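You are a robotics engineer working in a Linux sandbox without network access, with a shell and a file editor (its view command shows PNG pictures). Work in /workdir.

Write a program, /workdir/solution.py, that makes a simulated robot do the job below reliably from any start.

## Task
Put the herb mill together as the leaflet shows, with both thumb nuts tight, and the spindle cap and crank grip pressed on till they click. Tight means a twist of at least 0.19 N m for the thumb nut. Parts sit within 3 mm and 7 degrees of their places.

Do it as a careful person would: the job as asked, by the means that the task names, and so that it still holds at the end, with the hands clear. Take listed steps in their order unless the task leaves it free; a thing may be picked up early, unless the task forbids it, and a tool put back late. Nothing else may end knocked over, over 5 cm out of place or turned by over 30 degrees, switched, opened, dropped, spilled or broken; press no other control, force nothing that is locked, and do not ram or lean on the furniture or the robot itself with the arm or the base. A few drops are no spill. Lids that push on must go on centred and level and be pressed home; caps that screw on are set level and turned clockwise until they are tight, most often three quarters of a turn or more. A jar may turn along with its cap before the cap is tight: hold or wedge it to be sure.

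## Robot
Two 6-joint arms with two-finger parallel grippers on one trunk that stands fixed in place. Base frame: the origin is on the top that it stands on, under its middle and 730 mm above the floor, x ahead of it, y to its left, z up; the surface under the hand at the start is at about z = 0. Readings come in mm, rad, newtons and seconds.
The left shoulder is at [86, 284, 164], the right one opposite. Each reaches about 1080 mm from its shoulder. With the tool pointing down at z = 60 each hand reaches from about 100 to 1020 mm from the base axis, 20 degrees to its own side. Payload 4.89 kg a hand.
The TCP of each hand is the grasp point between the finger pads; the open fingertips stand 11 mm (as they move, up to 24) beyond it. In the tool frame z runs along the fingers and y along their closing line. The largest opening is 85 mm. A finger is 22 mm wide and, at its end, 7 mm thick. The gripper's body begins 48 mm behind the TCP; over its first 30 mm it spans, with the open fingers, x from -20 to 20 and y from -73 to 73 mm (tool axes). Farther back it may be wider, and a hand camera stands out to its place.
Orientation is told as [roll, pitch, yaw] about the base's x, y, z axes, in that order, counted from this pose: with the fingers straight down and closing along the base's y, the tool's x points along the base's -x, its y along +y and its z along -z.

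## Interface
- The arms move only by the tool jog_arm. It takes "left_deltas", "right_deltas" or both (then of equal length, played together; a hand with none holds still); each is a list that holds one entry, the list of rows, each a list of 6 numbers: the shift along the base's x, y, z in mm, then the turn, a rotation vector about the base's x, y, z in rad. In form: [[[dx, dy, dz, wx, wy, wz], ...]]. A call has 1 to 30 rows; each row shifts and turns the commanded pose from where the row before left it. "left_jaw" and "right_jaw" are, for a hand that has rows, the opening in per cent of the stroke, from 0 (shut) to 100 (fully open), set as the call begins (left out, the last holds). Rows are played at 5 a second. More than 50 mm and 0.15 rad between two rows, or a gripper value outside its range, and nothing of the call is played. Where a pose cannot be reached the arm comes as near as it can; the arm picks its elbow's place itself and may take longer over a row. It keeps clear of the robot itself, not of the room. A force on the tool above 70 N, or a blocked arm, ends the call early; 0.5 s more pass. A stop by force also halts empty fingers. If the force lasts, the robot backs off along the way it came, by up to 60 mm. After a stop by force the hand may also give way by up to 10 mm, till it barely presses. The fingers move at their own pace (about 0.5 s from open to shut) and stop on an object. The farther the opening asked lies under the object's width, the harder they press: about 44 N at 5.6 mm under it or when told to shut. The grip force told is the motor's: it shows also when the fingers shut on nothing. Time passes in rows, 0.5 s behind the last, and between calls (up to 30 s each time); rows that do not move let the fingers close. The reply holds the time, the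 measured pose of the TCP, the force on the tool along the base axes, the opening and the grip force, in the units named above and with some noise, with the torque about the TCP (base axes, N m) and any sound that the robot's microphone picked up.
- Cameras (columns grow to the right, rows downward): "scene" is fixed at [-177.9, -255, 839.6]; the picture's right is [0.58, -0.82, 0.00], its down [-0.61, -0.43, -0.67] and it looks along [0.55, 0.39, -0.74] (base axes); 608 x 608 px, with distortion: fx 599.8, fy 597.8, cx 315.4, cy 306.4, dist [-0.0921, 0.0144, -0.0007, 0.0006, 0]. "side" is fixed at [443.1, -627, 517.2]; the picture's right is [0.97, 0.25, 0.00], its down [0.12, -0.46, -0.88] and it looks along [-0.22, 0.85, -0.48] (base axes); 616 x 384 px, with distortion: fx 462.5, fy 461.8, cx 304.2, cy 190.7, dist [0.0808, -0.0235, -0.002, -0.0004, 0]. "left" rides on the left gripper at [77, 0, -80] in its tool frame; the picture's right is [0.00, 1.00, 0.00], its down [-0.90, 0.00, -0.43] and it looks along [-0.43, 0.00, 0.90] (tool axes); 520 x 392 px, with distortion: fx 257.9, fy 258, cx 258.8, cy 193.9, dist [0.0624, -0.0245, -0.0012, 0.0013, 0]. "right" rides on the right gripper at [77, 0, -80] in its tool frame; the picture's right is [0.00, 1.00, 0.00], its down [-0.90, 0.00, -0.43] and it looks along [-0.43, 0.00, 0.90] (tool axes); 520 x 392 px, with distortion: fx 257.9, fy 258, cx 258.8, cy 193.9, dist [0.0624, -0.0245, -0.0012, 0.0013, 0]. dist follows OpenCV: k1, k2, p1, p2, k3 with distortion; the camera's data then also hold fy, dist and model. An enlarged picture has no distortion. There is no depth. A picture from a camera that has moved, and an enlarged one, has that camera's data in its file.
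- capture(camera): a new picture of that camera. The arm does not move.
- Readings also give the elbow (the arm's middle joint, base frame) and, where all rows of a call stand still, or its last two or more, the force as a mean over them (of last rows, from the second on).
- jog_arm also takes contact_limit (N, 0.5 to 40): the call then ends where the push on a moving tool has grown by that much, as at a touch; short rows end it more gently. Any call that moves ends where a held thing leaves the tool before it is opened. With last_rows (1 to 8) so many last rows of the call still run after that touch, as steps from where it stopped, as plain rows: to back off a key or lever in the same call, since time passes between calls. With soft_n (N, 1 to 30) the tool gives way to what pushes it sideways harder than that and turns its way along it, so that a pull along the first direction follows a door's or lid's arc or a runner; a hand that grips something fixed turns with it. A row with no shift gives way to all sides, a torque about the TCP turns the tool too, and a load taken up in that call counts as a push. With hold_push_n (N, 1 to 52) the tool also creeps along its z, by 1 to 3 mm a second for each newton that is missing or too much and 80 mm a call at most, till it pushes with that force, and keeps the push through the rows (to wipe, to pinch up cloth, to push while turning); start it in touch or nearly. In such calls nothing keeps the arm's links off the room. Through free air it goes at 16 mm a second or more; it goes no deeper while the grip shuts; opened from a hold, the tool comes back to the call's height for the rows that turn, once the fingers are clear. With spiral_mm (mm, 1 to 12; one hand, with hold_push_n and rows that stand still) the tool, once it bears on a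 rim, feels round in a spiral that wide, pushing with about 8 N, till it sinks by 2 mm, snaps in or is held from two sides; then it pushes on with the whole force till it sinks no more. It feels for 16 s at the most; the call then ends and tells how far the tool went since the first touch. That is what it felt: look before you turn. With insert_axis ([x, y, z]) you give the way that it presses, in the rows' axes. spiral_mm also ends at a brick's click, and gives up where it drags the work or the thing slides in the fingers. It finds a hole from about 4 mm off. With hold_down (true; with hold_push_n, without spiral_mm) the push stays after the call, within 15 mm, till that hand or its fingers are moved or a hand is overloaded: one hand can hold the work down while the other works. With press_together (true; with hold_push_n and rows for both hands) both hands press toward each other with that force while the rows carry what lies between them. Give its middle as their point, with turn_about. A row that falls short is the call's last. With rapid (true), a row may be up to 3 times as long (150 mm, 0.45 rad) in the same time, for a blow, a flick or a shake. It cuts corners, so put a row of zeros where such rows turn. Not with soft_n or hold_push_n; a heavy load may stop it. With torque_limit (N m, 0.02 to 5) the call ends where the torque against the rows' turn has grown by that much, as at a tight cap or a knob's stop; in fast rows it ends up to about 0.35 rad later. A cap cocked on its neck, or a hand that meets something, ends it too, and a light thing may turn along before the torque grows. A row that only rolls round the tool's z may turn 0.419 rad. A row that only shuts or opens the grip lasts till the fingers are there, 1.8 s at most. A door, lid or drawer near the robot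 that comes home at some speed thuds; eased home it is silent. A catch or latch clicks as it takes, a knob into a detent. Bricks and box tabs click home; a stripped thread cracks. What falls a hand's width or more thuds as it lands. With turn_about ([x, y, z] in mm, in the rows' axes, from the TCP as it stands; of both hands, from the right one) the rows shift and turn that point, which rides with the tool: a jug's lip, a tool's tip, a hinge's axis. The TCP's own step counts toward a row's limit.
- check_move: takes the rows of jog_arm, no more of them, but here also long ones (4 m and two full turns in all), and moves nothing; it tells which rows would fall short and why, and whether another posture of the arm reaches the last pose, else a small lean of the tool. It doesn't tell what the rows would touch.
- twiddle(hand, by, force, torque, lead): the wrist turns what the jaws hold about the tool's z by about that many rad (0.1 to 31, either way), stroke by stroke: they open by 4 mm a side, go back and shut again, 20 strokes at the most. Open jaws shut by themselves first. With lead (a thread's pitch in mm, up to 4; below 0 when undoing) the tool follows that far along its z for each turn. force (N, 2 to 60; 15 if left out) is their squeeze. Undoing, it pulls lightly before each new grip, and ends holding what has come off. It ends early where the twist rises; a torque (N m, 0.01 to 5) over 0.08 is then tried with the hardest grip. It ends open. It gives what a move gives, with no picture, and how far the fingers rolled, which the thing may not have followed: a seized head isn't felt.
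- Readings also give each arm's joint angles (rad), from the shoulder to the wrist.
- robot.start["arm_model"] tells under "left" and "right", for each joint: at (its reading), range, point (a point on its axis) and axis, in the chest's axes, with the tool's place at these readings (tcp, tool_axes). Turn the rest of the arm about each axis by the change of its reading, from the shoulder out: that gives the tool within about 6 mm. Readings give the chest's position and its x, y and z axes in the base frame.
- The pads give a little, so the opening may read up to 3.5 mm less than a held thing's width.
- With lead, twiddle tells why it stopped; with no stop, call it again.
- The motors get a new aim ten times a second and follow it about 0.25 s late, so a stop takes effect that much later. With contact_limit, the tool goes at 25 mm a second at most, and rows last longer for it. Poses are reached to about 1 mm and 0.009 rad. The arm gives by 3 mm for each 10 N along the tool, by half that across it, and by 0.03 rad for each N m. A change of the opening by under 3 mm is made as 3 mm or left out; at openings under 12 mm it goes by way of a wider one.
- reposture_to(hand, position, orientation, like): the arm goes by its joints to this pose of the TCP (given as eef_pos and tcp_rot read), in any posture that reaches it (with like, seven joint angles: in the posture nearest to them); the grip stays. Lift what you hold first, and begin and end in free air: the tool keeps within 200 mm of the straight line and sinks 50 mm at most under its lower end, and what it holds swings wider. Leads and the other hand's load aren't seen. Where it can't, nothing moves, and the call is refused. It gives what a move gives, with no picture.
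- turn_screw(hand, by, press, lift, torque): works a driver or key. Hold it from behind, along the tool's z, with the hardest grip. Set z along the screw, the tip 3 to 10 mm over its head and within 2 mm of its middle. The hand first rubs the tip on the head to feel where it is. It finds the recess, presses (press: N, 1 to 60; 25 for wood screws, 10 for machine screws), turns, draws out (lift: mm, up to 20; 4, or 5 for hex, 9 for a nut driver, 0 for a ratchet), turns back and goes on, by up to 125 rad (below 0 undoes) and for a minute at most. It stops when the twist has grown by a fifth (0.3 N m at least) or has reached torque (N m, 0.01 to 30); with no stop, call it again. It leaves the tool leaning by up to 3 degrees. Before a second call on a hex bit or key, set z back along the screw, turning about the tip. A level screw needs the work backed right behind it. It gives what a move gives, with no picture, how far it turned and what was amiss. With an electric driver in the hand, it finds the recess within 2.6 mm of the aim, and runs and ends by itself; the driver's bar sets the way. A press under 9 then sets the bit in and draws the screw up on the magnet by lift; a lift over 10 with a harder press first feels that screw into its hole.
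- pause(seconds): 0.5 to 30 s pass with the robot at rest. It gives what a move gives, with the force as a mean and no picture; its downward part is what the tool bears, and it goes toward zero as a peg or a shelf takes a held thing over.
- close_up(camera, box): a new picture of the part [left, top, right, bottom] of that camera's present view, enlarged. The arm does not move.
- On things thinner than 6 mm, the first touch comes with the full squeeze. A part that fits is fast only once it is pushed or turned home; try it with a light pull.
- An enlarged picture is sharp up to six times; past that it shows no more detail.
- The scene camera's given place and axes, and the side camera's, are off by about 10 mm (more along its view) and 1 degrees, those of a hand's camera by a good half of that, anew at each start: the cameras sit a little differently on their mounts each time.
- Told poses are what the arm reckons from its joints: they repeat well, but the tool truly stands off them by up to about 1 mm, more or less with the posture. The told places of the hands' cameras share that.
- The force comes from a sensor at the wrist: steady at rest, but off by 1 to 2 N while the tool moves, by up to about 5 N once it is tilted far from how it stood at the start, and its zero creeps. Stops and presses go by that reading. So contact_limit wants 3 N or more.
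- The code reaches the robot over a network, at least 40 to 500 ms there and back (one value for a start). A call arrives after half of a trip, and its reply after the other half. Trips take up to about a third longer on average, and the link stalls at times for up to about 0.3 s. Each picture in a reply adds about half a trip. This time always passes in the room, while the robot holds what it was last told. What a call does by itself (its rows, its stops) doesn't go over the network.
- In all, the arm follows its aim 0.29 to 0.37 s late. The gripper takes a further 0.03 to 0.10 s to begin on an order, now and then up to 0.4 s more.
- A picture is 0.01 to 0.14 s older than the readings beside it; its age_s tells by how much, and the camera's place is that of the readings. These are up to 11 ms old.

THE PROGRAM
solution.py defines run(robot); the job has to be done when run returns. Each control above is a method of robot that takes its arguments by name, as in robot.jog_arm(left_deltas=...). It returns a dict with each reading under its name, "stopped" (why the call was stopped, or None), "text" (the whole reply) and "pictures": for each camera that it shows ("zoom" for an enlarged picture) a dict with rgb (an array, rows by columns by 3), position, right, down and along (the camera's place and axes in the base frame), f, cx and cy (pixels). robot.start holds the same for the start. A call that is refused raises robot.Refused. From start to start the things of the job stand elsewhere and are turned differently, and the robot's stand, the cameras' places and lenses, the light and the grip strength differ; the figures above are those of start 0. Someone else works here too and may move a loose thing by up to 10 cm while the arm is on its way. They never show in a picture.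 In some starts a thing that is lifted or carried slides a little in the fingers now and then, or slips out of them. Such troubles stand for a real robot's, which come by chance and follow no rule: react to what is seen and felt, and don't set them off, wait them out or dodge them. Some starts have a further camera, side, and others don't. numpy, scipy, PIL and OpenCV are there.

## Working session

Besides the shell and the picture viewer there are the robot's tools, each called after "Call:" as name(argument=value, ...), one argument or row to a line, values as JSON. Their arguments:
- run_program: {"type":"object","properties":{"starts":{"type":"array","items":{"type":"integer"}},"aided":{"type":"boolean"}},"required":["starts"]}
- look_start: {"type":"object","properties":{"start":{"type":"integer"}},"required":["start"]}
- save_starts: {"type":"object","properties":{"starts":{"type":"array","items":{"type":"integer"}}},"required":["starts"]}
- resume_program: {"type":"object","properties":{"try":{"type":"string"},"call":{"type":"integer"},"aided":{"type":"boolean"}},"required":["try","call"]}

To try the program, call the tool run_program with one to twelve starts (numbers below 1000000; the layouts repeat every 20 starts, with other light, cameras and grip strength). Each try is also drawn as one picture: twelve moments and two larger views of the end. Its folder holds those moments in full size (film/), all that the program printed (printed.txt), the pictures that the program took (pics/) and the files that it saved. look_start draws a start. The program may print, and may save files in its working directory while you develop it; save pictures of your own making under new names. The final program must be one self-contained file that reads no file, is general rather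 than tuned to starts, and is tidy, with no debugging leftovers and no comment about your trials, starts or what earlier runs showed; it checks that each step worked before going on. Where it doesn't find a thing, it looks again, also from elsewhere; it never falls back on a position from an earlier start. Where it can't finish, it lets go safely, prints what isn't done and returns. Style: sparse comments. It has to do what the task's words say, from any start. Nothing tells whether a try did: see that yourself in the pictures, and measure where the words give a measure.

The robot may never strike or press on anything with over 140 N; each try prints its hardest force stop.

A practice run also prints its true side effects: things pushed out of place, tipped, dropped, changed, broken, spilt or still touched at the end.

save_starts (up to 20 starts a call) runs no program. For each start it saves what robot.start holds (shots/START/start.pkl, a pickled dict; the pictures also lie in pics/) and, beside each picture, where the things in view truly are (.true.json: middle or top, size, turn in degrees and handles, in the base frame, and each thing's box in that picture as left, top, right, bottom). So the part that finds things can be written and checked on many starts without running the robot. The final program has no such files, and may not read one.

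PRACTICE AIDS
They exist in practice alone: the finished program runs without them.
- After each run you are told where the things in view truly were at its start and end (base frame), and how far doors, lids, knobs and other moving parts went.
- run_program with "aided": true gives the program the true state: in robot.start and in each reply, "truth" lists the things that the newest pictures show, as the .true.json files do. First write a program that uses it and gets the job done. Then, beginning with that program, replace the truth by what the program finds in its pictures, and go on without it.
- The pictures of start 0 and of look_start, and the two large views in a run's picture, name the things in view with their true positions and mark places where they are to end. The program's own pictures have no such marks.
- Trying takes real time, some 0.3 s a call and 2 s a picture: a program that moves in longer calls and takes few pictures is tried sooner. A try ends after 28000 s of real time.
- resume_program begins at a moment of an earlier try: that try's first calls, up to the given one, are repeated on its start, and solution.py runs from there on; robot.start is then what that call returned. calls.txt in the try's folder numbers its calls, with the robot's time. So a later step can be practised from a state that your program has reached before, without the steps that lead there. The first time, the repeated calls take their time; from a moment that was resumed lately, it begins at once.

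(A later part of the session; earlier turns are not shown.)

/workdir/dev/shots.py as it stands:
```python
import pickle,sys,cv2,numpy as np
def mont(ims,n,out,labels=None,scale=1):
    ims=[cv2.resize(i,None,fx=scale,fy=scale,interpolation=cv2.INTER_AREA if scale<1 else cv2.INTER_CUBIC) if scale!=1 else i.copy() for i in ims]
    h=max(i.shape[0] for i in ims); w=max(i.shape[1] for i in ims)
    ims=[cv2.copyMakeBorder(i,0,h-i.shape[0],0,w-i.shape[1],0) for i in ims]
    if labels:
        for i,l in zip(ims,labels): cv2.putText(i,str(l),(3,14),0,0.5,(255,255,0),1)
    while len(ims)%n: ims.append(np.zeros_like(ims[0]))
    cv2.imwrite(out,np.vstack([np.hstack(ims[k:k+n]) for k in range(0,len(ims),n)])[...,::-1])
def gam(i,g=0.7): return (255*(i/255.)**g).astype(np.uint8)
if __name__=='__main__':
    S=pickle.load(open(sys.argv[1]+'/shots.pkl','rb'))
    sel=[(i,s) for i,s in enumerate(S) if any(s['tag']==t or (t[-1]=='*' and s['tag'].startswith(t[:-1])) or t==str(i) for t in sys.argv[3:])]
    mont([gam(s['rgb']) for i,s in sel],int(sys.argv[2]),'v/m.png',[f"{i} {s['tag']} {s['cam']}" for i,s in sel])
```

View /workdir/v/m2.png

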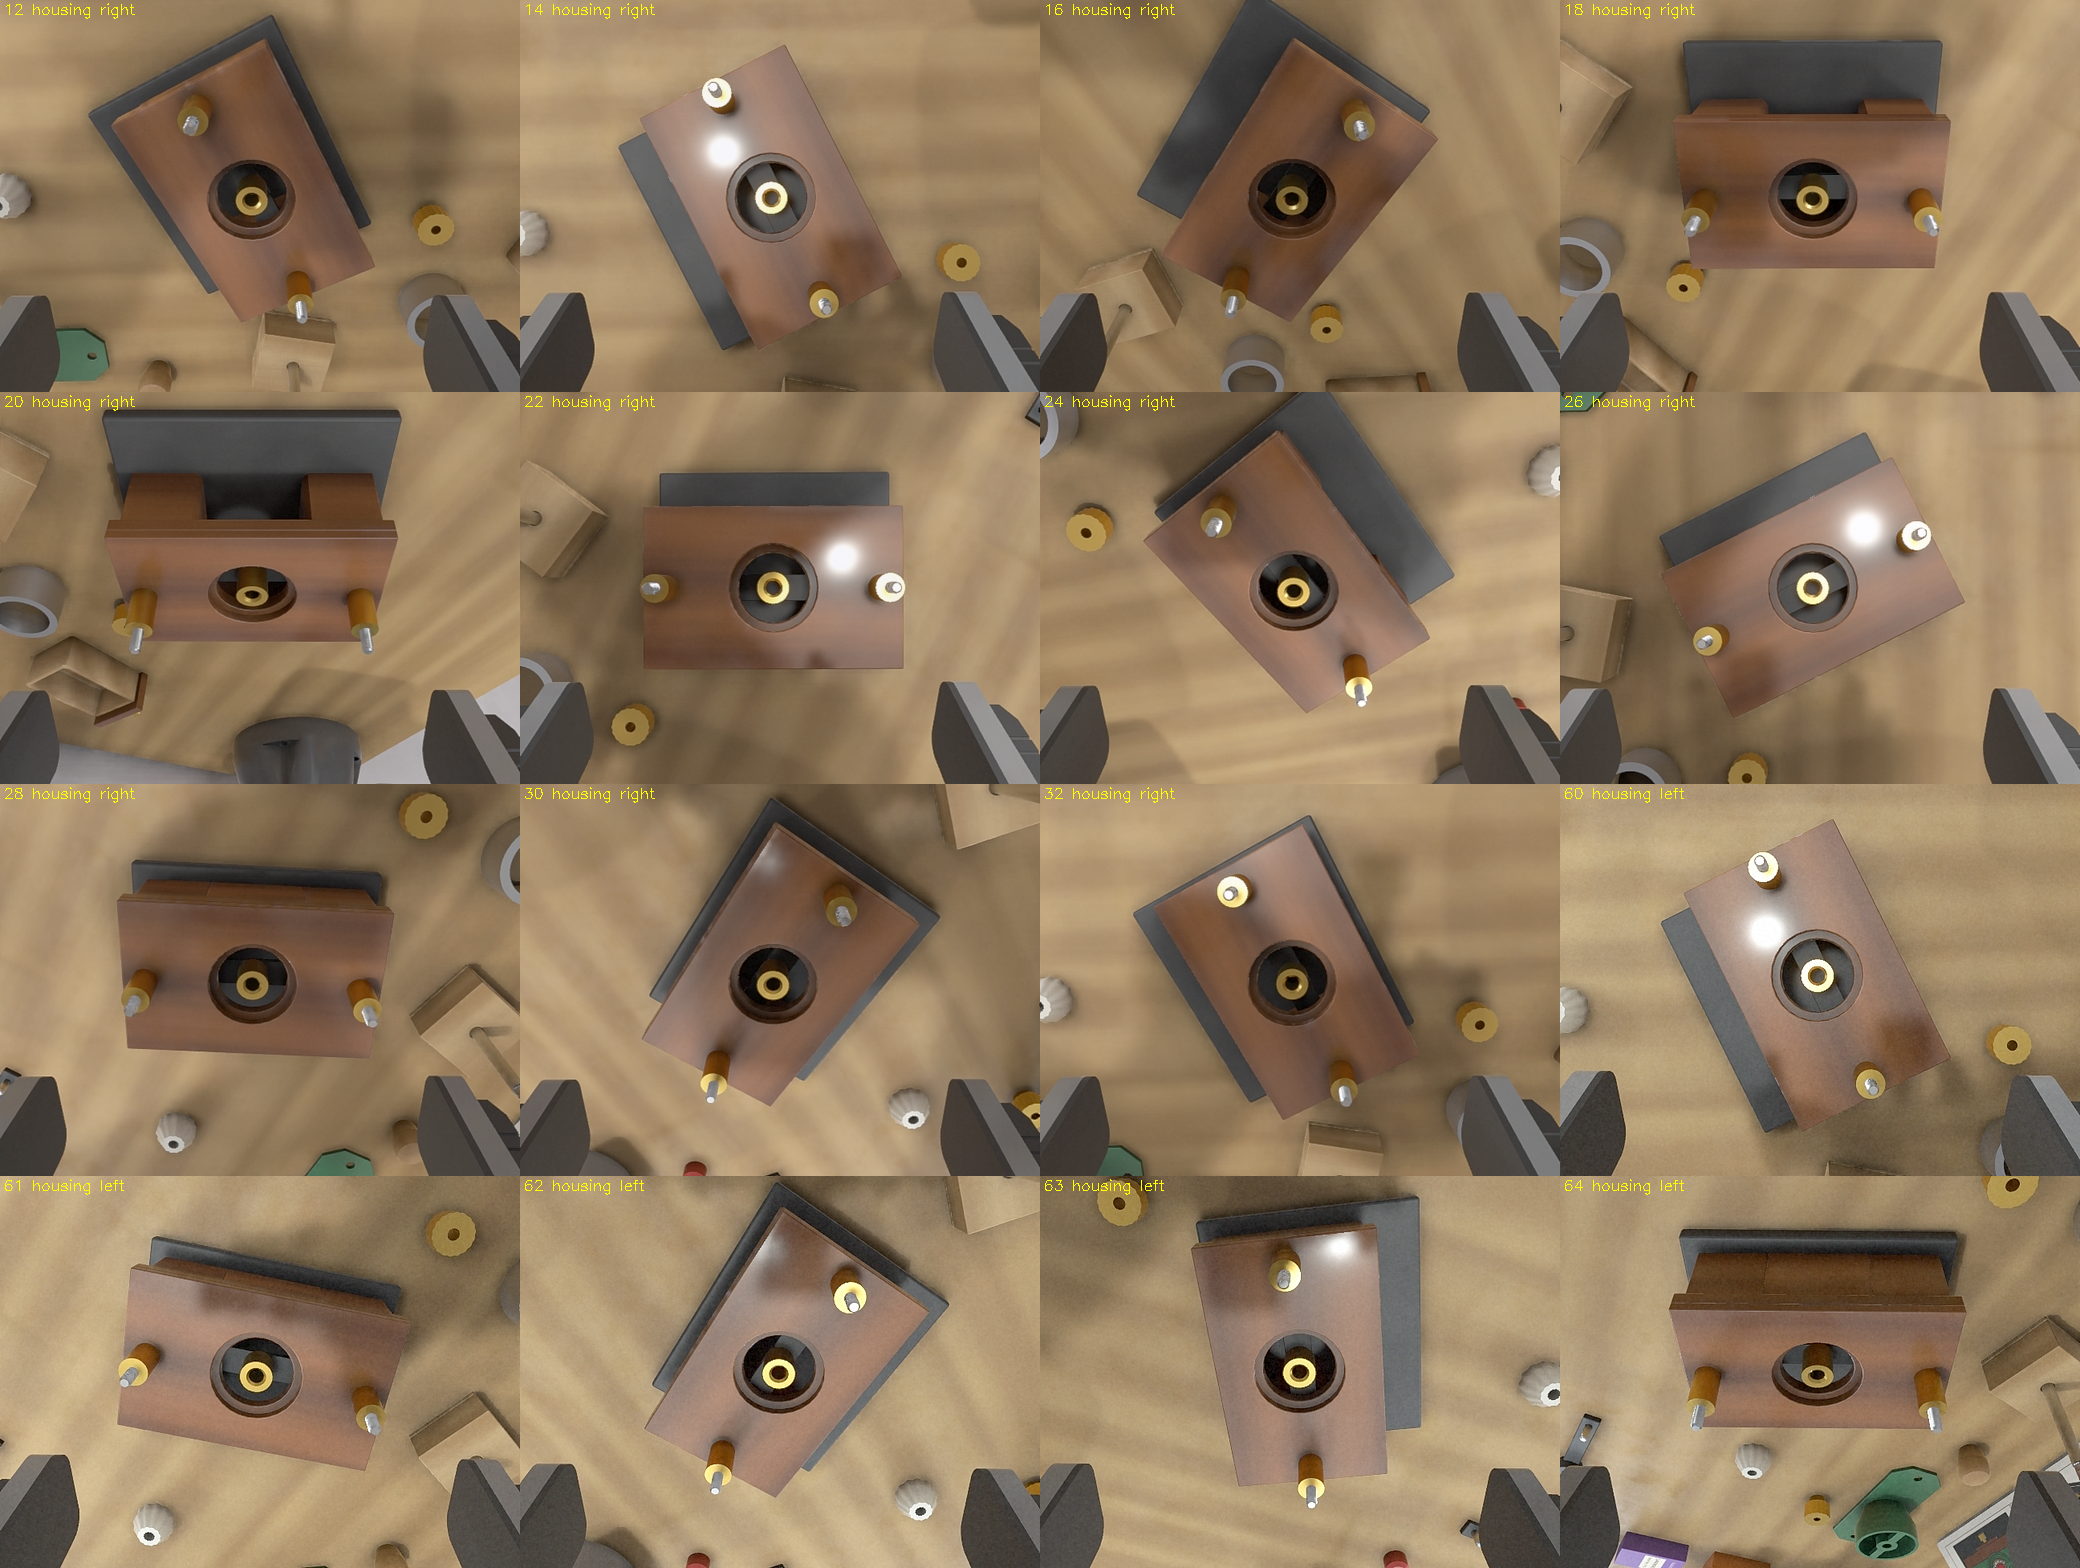

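View /workdir/v/m3.png

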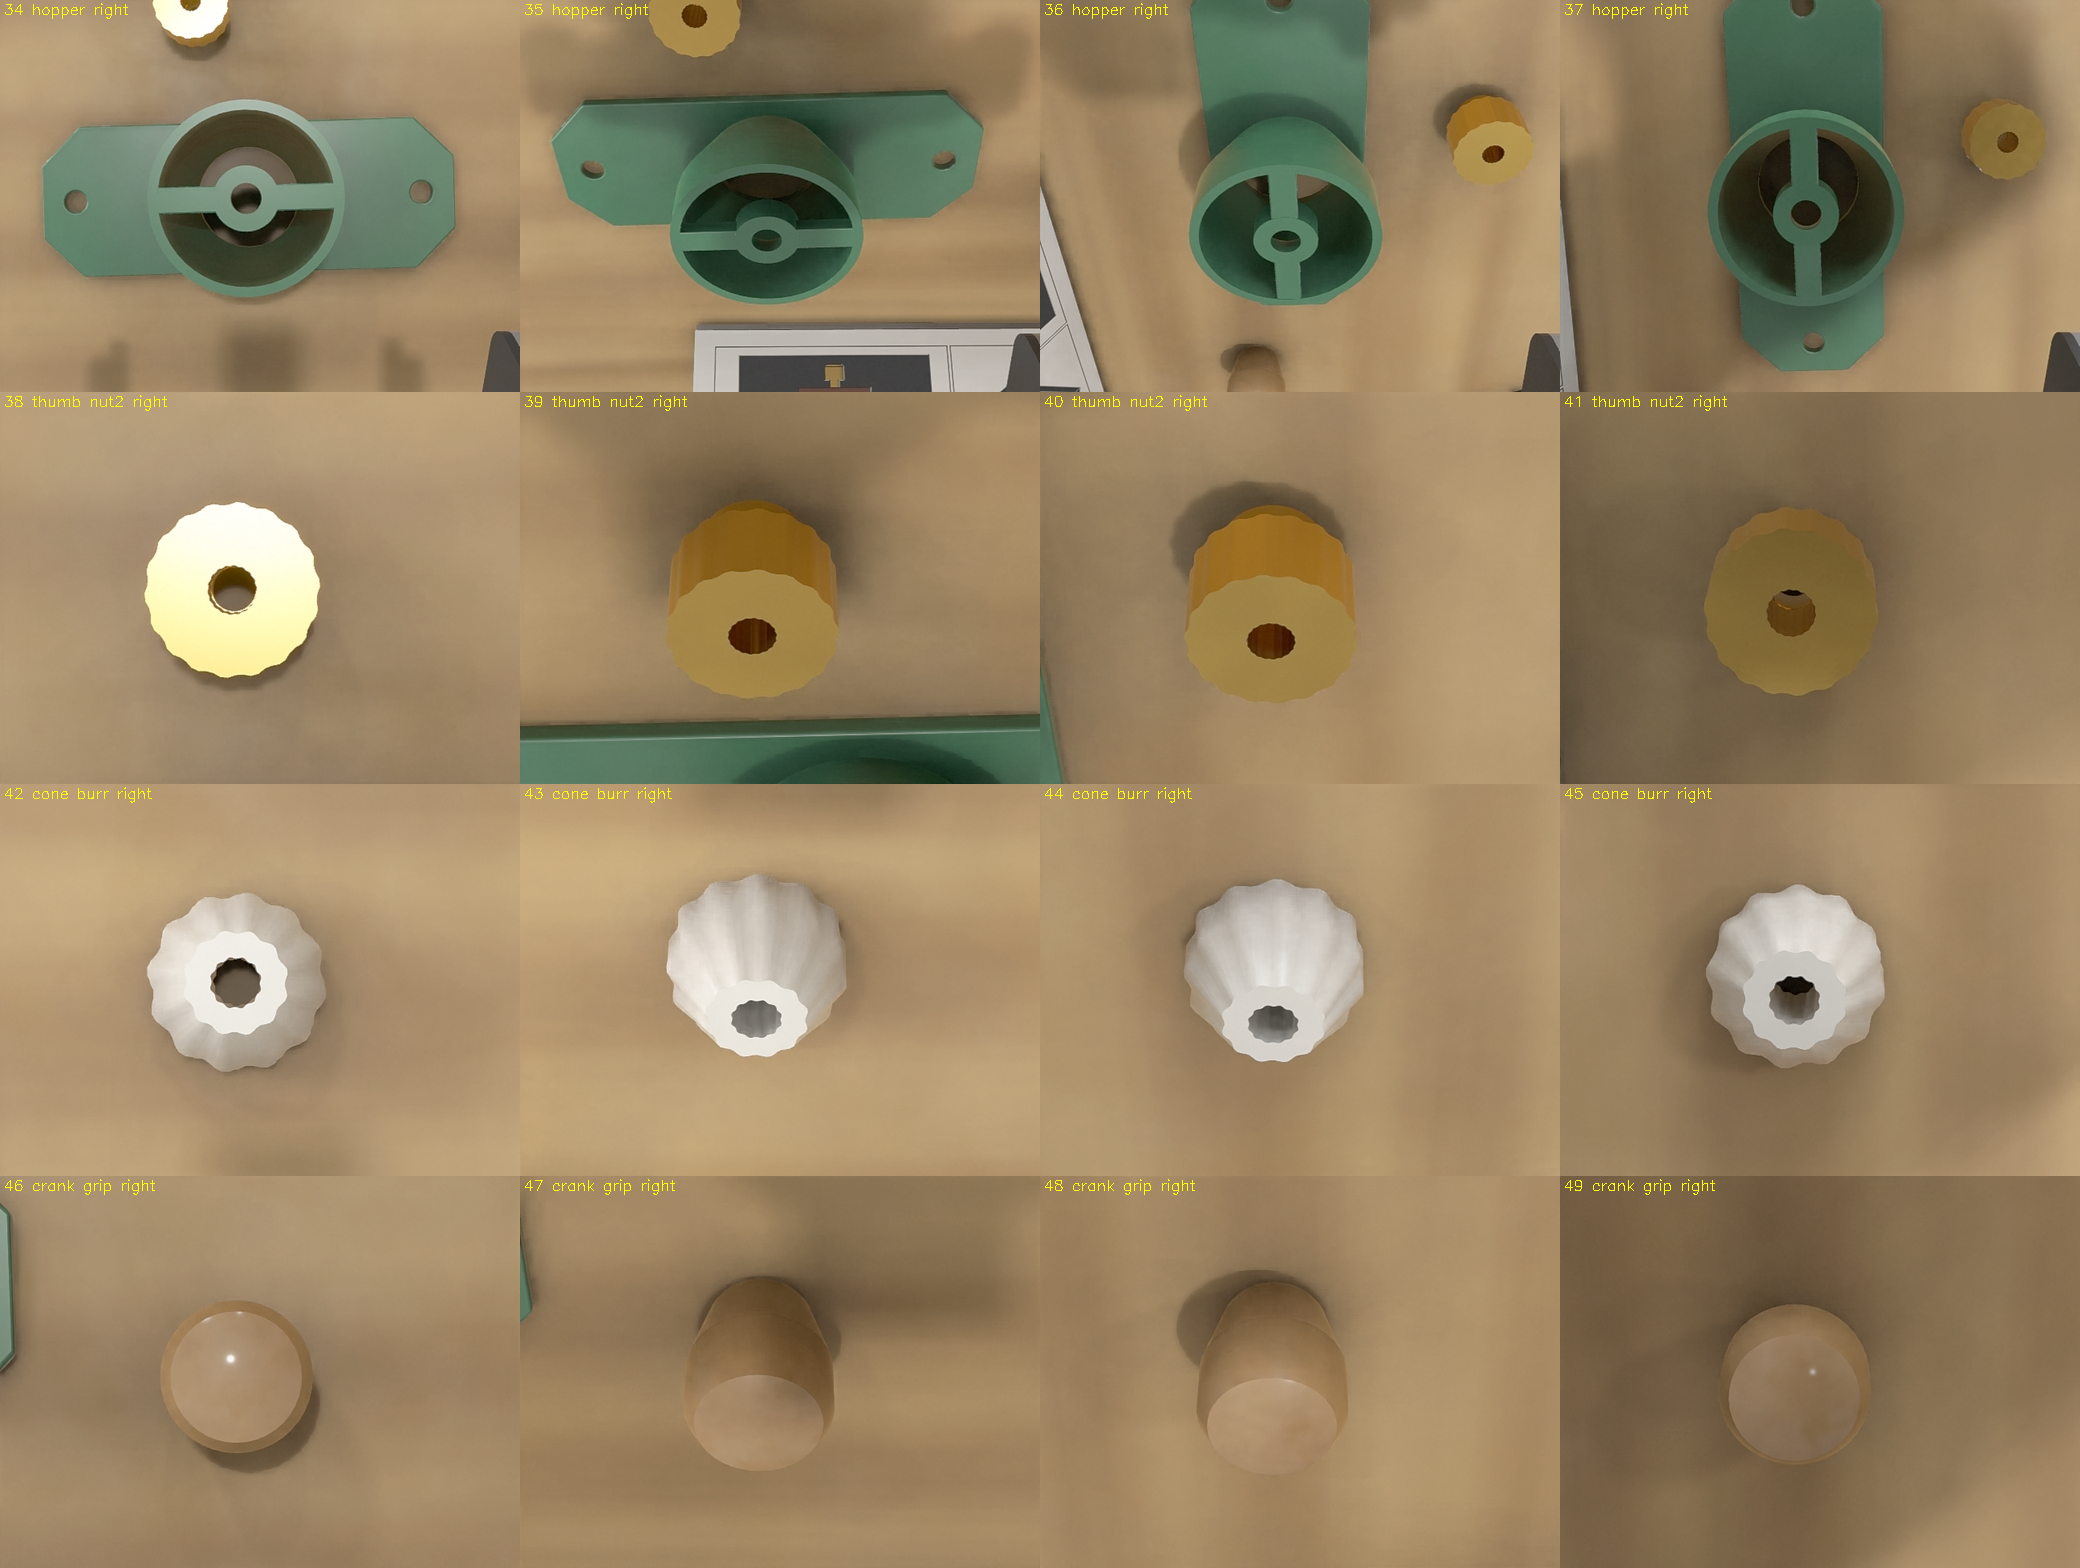

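View /workdir/v/m.png

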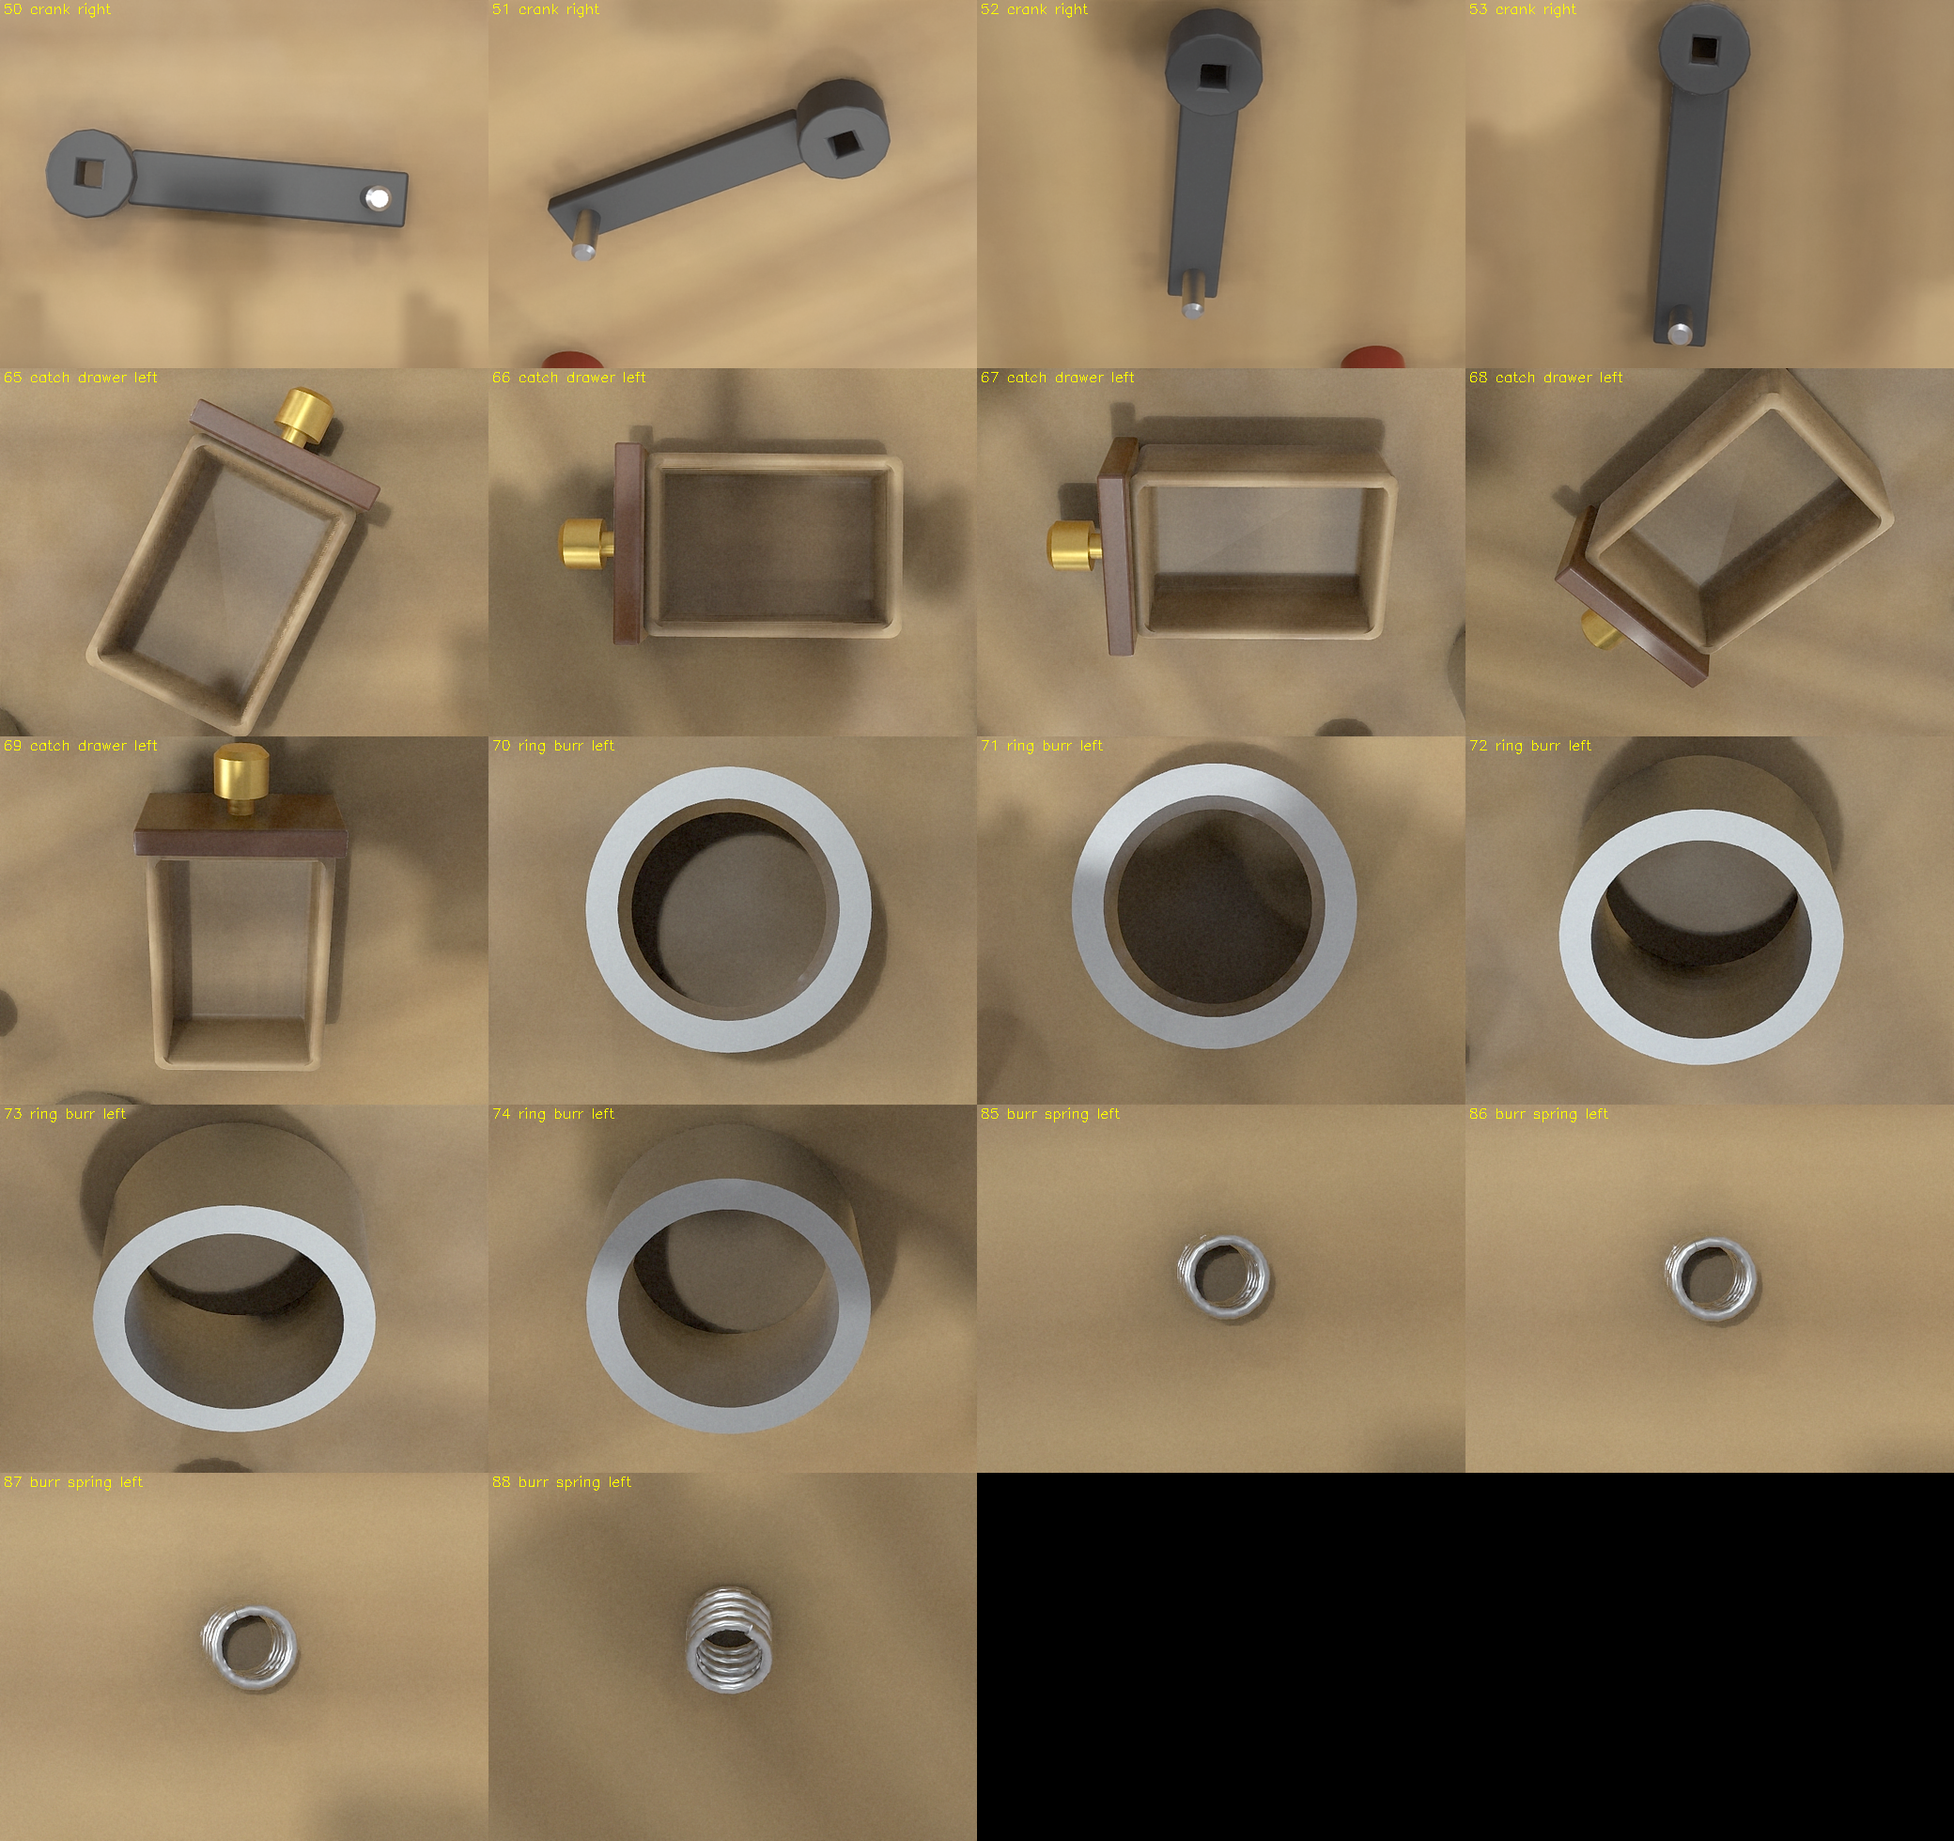

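```bash
cd /workdir; python3 dev/shots.py runs/004_start2 4 0 1 3 5 7 10 11 55 57 15 19 21 spindle spindletop
```

```text
(no output)
```

View /workdir/v/m.png

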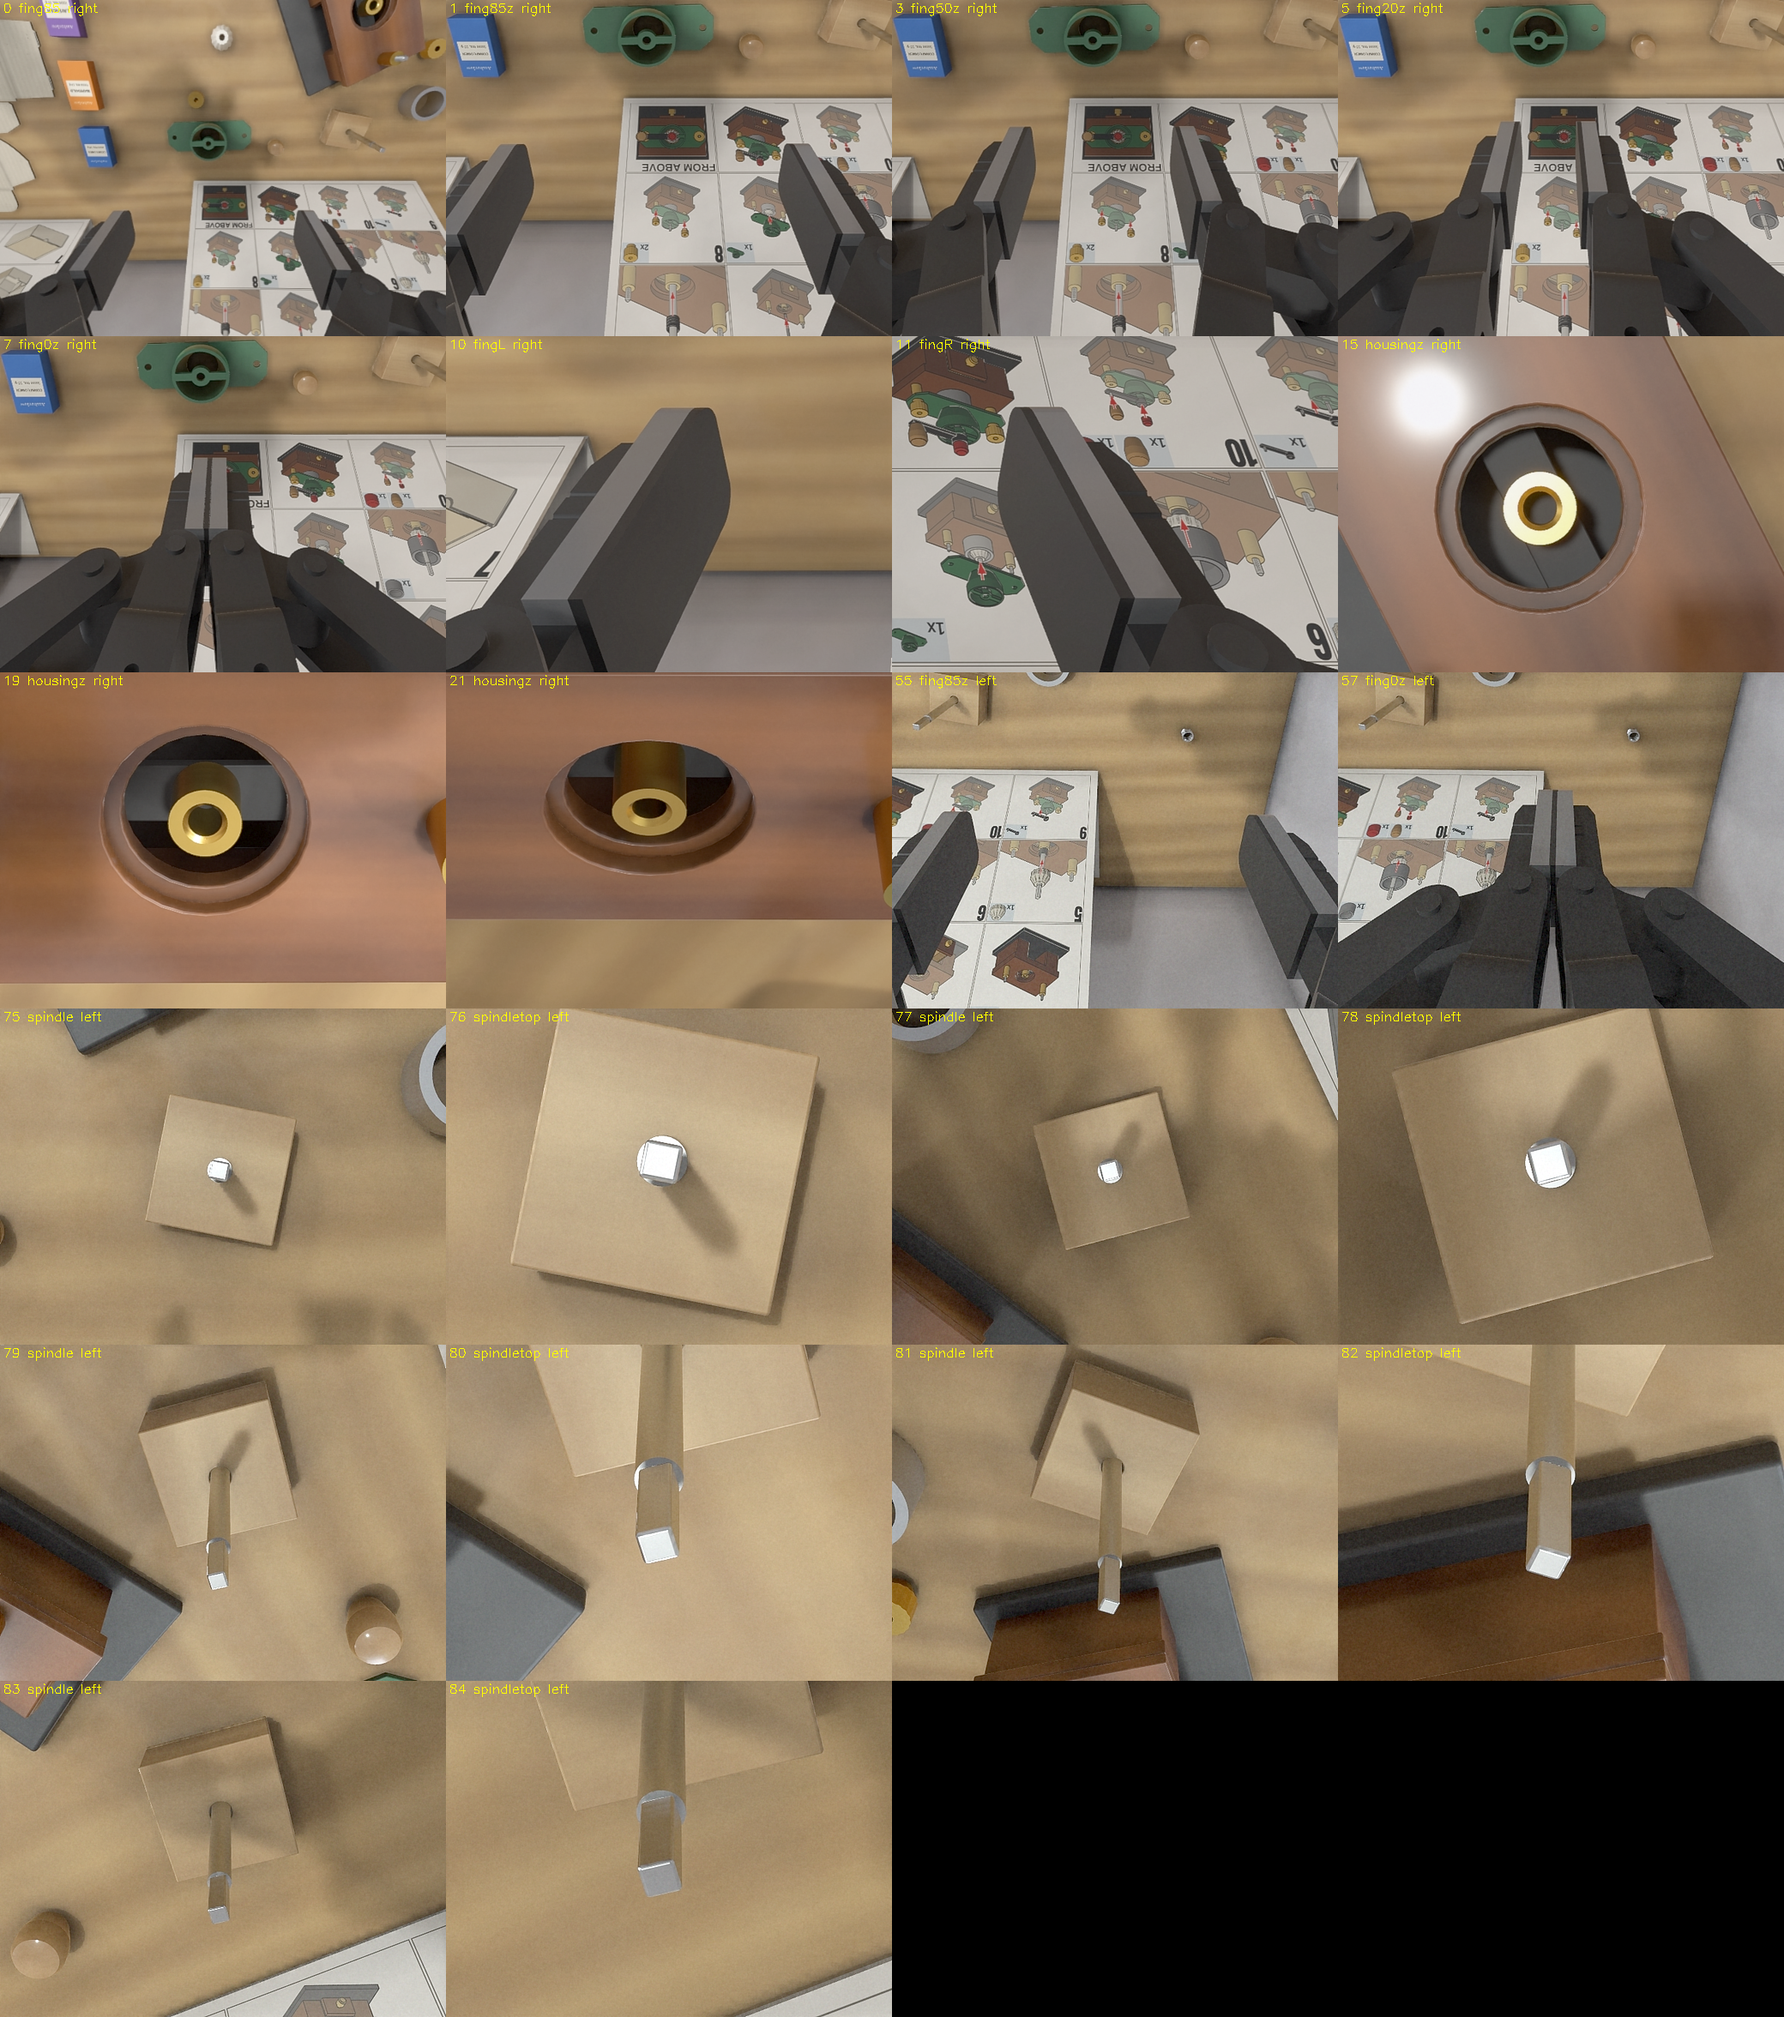

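```bash
cd /workdir; mkdir -p src; cat > src/a_geom.py <<'E'
"""Assembles the herb mill. Lengths are in mm; poses are 4 x 4 matrices in the base frame."""
import cv2
import numpy as np
from scipy.spatial.transform import Rotation

# ---------------------------------------------------------------- geometry

EX, EY, EZ = np.eye(3)
DOWN = np.diag([-1.0, 1.0, -1.0])


def rot(vector):
    return Rotation.from_rotvec(vector).as_matrix()


def rotvec(matrix):
    return Rotation.from_matrix(matrix[:3, :3]).as_rotvec()


def frame(position=(0, 0, 0), matrix=np.eye(3)):
    pose = np.eye(4)
    pose[:3, :3], pose[:3, 3] = matrix, position
    return pose


def shift(x=0.0, y=0.0, z=0.0):
    return frame((x, y, z))


def turn(degrees, axis=EZ):
    return frame(matrix=rot(np.radians(degrees) * axis))


def flat(x, y, yaw=0.0, z=0.0):
    return shift(x, y, z) @ turn(yaw)


def nudge(six):
    """The pose for a shift in mm and a rotation vector in degrees."""
    return frame(six[:3], rot(np.radians(six[3:])))


def inv(pose):
    return frame(-pose[:3, :3].T @ pose[:3, 3], pose[:3, :3].T)


def apply(pose, points):
    return np.asarray(points, float) @ pose[:3, :3].T + pose[:3, 3]


def yaw_of(pose):
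    return np.degrees(np.arctan2(pose[1, 0] - pose[0, 1], pose[0, 0] + pose[1, 1]))


def tilt_of(pose):
    return np.degrees(np.arccos(np.clip(pose[2, 2], -1, 1)))


def wrap(angle, period=360.0):
    return (angle + period / 2) % period - period / 2


def norm(vectors):
    return np.linalg.norm(vectors, axis=-1)


def unit(vectors):
    return vectors / np.maximum(norm(vectors), 1e-9)[..., None]


def spokes(count):
    angles = np.arange(count) * 2 * np.pi / count
    return np.c_[np.cos(angles), np.sin(angles), np.zeros(count)]


E
cat > dev/vis0.py <<'E'
import sys; sys.path.insert(0,'/workdir/src'); sys.path.insert(0,'/workdir/dev')
from a_geom import *
import pickle
from shots import mont,gam
from scipy.optimize import least_squares
class Shape:
    def __init__(s): s.P=[];s.T=[];s.solids=[];s.lathes=[];s.tags=[]
    def line(s,a,b,n=10,tag=''):
        a,b=np.array(a,float),np.array(b,float); t=((np.arange(n)+.5)/n*.9+.05)[:,None]
        s.P.append(a+t*(b-a)); s.T.append(np.tile(unit(b-a),(n,1))); s.tags+=[tag]*n; return s
    def poly(s,xy,z,n=10):
        for a,b in zip(xy,xy[1:]+xy[:1]): s.line([*a,z],[*b,z],n)
    def rect(s,x0,x1,y0,y1,z,n=10): s.poly([(x0,y0),(x1,y0),(x1,y1),(x0,y1)],z,n)
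    def circle(s,r,z,c=(0,0),n=36):
        u=spokes(n); s.P.append(u*r+[*c,z]); s.T.append(np.cross(EZ,u))
    def box(s,x0,x1,y0,y1,z0,z1):
        s.solids.append((np.r_[np.eye(3),-np.eye(3)],np.array([x1,y1,z1,-x0,-y0,-z0],float)))
    def lathe(s,prof,c=(0,0),n=6,sil=True):
        u=spokes(24)
        for (r0,z0),(r1,z1) in zip(prof,prof[1:]):
            k=(r1-r0)/(z1-z0); N=(u-k*EZ)/np.hypot(1,k)
            s.solids.append((np.r_[N,[EZ,-EZ]],np.r_[np.sum(N*(u*r0+[*c,z0]),1),z1+.2,-z0+.2]))
            if sil: s.lathes.append((np.array([*c,0.]),r0,z0,r1,z1,n))
    def outline(s,eye):
        P=list(s.P);T=list(s.T);ok=[np.ones(sum(map(len,P)),bool)]
        for c,r0,z0,r1,z1,n in s.lathes:
            e=eye-c;k=(r1-r0)/(z1-z0);q=(r0+k*(e[2]-z0))/max(np.hypot(e[0],e[1]),1e-6)
            t=((np.arange(n)+.5)/n)[:,None]
            for sg in(-1,1):
                a=np.arctan2(e[1],e[0])+sg*np.arccos(np.clip(q,-1,1));u=np.array([np.cos(a),np.sin(a),0])
                A=c+u*r0+z0*EZ;B=c+u*r1+z1*EZ
                P.append(A+t*(B-A));T.append(np.tile(unit(B-A),(n,1)));ok.append(np.full(n,abs(q)<.9))
        P=np.concatenate(P);T=np.concatenate(T);ok=np.concatenate(ok)
        for N,d in s.solids:
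            a=(d-.35)-P@N.T;b=(eye-P)@N.T
            with np.errstate(all='ignore'): t=a/b
            lo=np.where(b<0,t,0).max(1);hi=np.where(b>0,t,1).min(1)
            ok&=~(np.maximum(lo,0)<np.minimum(hi,1))
        return P,T,ok
def told(p):
    R=np.c_[p['right'],p['down'],p['along']]
    return frame(p['position'],Rotation.from_matrix(R).as_matrix())
def pix(p,Q): return Q[:,:2]/Q[:,2:]*p['f']+[p['cx'],p['cy']]
def measure(p,M,shape,rng,thr=2.5):
    if 'img' not in p: p['img']=cv2.GaussianBlur(p['rgb'].astype(np.float32),(0,0),.8)
    P,T,ok=shape.outline(inv(M)[:3,3]);Q=apply(M,P);u=pix(p,Q);t=unit(pix(p,apply(M,P+.1*T))-u);n=np.c_[-t[:,1],t[:,0]]
    H,W=p['img'].shape[:2];ok&=(u[:,0]>3)&(u[:,0]<W-4)&(u[:,1]>3)&(u[:,1]<H-4)
    s=np.arange(-rng-1.5,rng+1.6,.5)
    prof=0
    for a in(-1.5,0,1.5):
        g=(u[:,None]+n[:,None]*s[None,:,None]+a*t[:,None]).astype(np.float32)
        prof=prof+cv2.remap(p['img'],g[...,0],g[...,1],cv2.INTER_LINEAR,borderMode=cv2.BORDER_REPLICATE)/3
    g=norm(prof[:,2:]-prof[:,:-2]);s=s[1:-1]
    pk=(g[:,1:-1]>=g[:,2:])&(g[:,1:-1]>g[:,:-2])&(g[:,1:-1]>thr)
    sc=np.where(pk,np.sqrt(g[:,1:-1])*np.exp(-.5*(s[1:-1]/(.7*rng))**2),0);k=sc.argmax(1)+1;i=np.arange(len(k))
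    a,b,c=g[i,k-1],g[i,k],g[i,k+1];d=s[k]+.25*(a-c)/np.minimum(a-2*b+c,-1e-6)
    found=ok&(sc.max(1)>0)
    return dict(idx=np.where(found)[0],n=n[found],d=(np.sum(u*n,1)+d)[found],u=u[ok],hit=(u+n*d[:,None])[found])
def fit(pics,build,M,x,free,rngs=(20,12,8,5,3,2,2),prior=None,verbose=True):
    x=dict(x)
    for rng in rngs:
        sh=build(x);ms=[measure(p,M(x,p),sh,rng) for p in pics]
        def res(v):
            y={**x,**dict(zip(free,v))};sh=build(y);out=[]
            sol=sh.solids;sh.solids=[]
            for p,m in zip(pics,ms):
                A=M(y,p);P=sh.outline(inv(A)[:3,3])[0][m['idx']]
                out.append(np.sum(pix(p,apply(A,P))*m['n'],1)-m['d'])
            out.append(np.array([(y[k]-x[k])*(prior or {}).get(k,.3) for k in free]))
            return np.concatenate(out)
        v=np.array([x[k] for k in free],float)
        for it in range(4):
            r=res(v);J=np.stack([(res(v+1e-3*e)-r)/1e-3 for e in np.eye(len(v))],1)
            w=1/(1+(r/max(rng/5,.4))**2);w[-len(free):]=1
            v=v-np.linalg.solve(J.T@(J*w[:,None]),J.T@(w*r))
        x.update(zip(free,v))
    r=res(v)
    if verbose: print('med px',np.median(abs(r)).round(2),'n',len(r),{k:round(float(x[k]),2) for k in free})
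    return x
def draw(pics,build,M,x,n=4,out='v/m.png',scale=1):
    ims=[]
    for p in pics:
        im=cv2.resize(gam(p['rgb']),None,fx=scale,fy=scale,interpolation=cv2.INTER_CUBIC);m=measure(p,M(x,p),build(x),2)
        for u in m['u']: cv2.circle(im,tuple(np.round(((u+.5)*scale-.5)*16).astype(int)),14,(0,255,255),-1,cv2.LINE_AA,4)
        ims.append(im)
    mont(ims,n,out)
def campose(x,p): return told(p)@nudge(np.array([x[p['cam'][0]+str(i)] for i in range(6)]))
E
cat > dev/cal1.py <<'E'
from vis0 import *
S=pickle.load(open('runs/004_start2/shots.pkl','rb'))
def housing(x):
    s=Shape();a,b,h=x['a'],x['b'],x['h']
    s.rect(-a,a,-b,b,h,16);s.box(-a,a,-b,b,h-x['th'],h)
    s.box(-x['wa'],x['wa'],-x['wb'],x['wb'],0,h-1)
    s.rect(-x['pa'],x['pa'],-x['pf'],x['pb'],x['ph'],16);s.box(-80,80,-x['pf'],x['pb'],0,x['ph'])
    s.circle(x['rr'],h)
    s.circle(x['br'],x['bh'],n=24);s.circle(x['bi'],x['bh'],n=16)
    for sg in(-1,1):
        c=(sg*x['sx'],0);s.circle(x['pr'],x['pz'],c,20);s.lathe([(x['pr'],h),(x['pr'],x['pz'])],c);s.lathe([(x['sr'],x['pz']),(x['sr'],103)],c,3)
    return s
x=dict(X=274-19*np.sin(np.radians(27)),Y=108+19*np.cos(np.radians(27)),yaw=27,Z=0,a=75,b=47,h=64,th=12,wa=70,wb=42,pa=80,pf=86,pb=49,ph=8,rr=25.5,br=9,bi=5.5,bh=66,sx=62,pr=8,pz=90,sr=3)
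for c in 'lr':
    for i in range(6): x[c+str(i)]=0
M=lambda x,p: inv(campose(x,p))@flat(x['X'],x['Y'],x['yaw'],x['Z'])
if __name__=='__main__':
    pics=[p for p in S if p['tag']=='housing']
    x.update(r0=3,l0=0)
    cam=[c+str(i) for c in 'lr' for i in range(6)]
    x=fit(pics,housing,M,x,['X','Y','yaw']+cam,(25,20,15,10,8))
    dims=['a','b','h','pa','pf','pb','ph','rr','br','bi','bh','sx','pr','pz','sr']
    x=fit(pics,housing,M,x,['X','Y','yaw']+cam+dims,(10,8,6,4,3,2))
    pickle.dump(x,open('dev/x1.pkl','wb'))
    draw(pics[:12],housing,M,x,4)
E
time python3 dev/cal1.py
```

```text
med px 0.9 n 3890 {'X': 267.66, 'Y': 119.18, 'yaw': 26.58, 'l0': 0.14, 'l1': -1.4, 'l2': 5.22, 'l3': -0.62, 'l4': 0.26, 'l5': -0.24, 'r0': 4.42, 'r1': 1.54, 'r2': -1.86, 'r3': 0.43, 'r4': 0.04, 'r5': 0.46}
med px 0.34 n 3792 {'X': 267.75, 'Y': 119.41, 'yaw': 26.77, 'l0': 5.72, 'l1': 2.18, 'l2': 4.31, 'l3': 0.04, 'l4': -0.77, 'l5': -0.44, 'r0': 4.68, 'r1': 1.11, 'r2': -2.54, 'r3': 0.28, 'r4': -0.0, 'r5': 0.3, 'a': 74.74, 'b': 46.81, 'h': 65.93, 'pa': 80.44, 'pf': 80.21, 'pb': 50.73, 'ph': 7.26, 'rr': 25.59, 'br': 9.1, 'bi': 5.35, 'bh': 66.36, 'sx': 61.91, 'pr': 7.49, 'pz': 90.21, 'sr': 3.01}
real	0m11.584s
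user	0m13.438s
sys	0m0.387s
```

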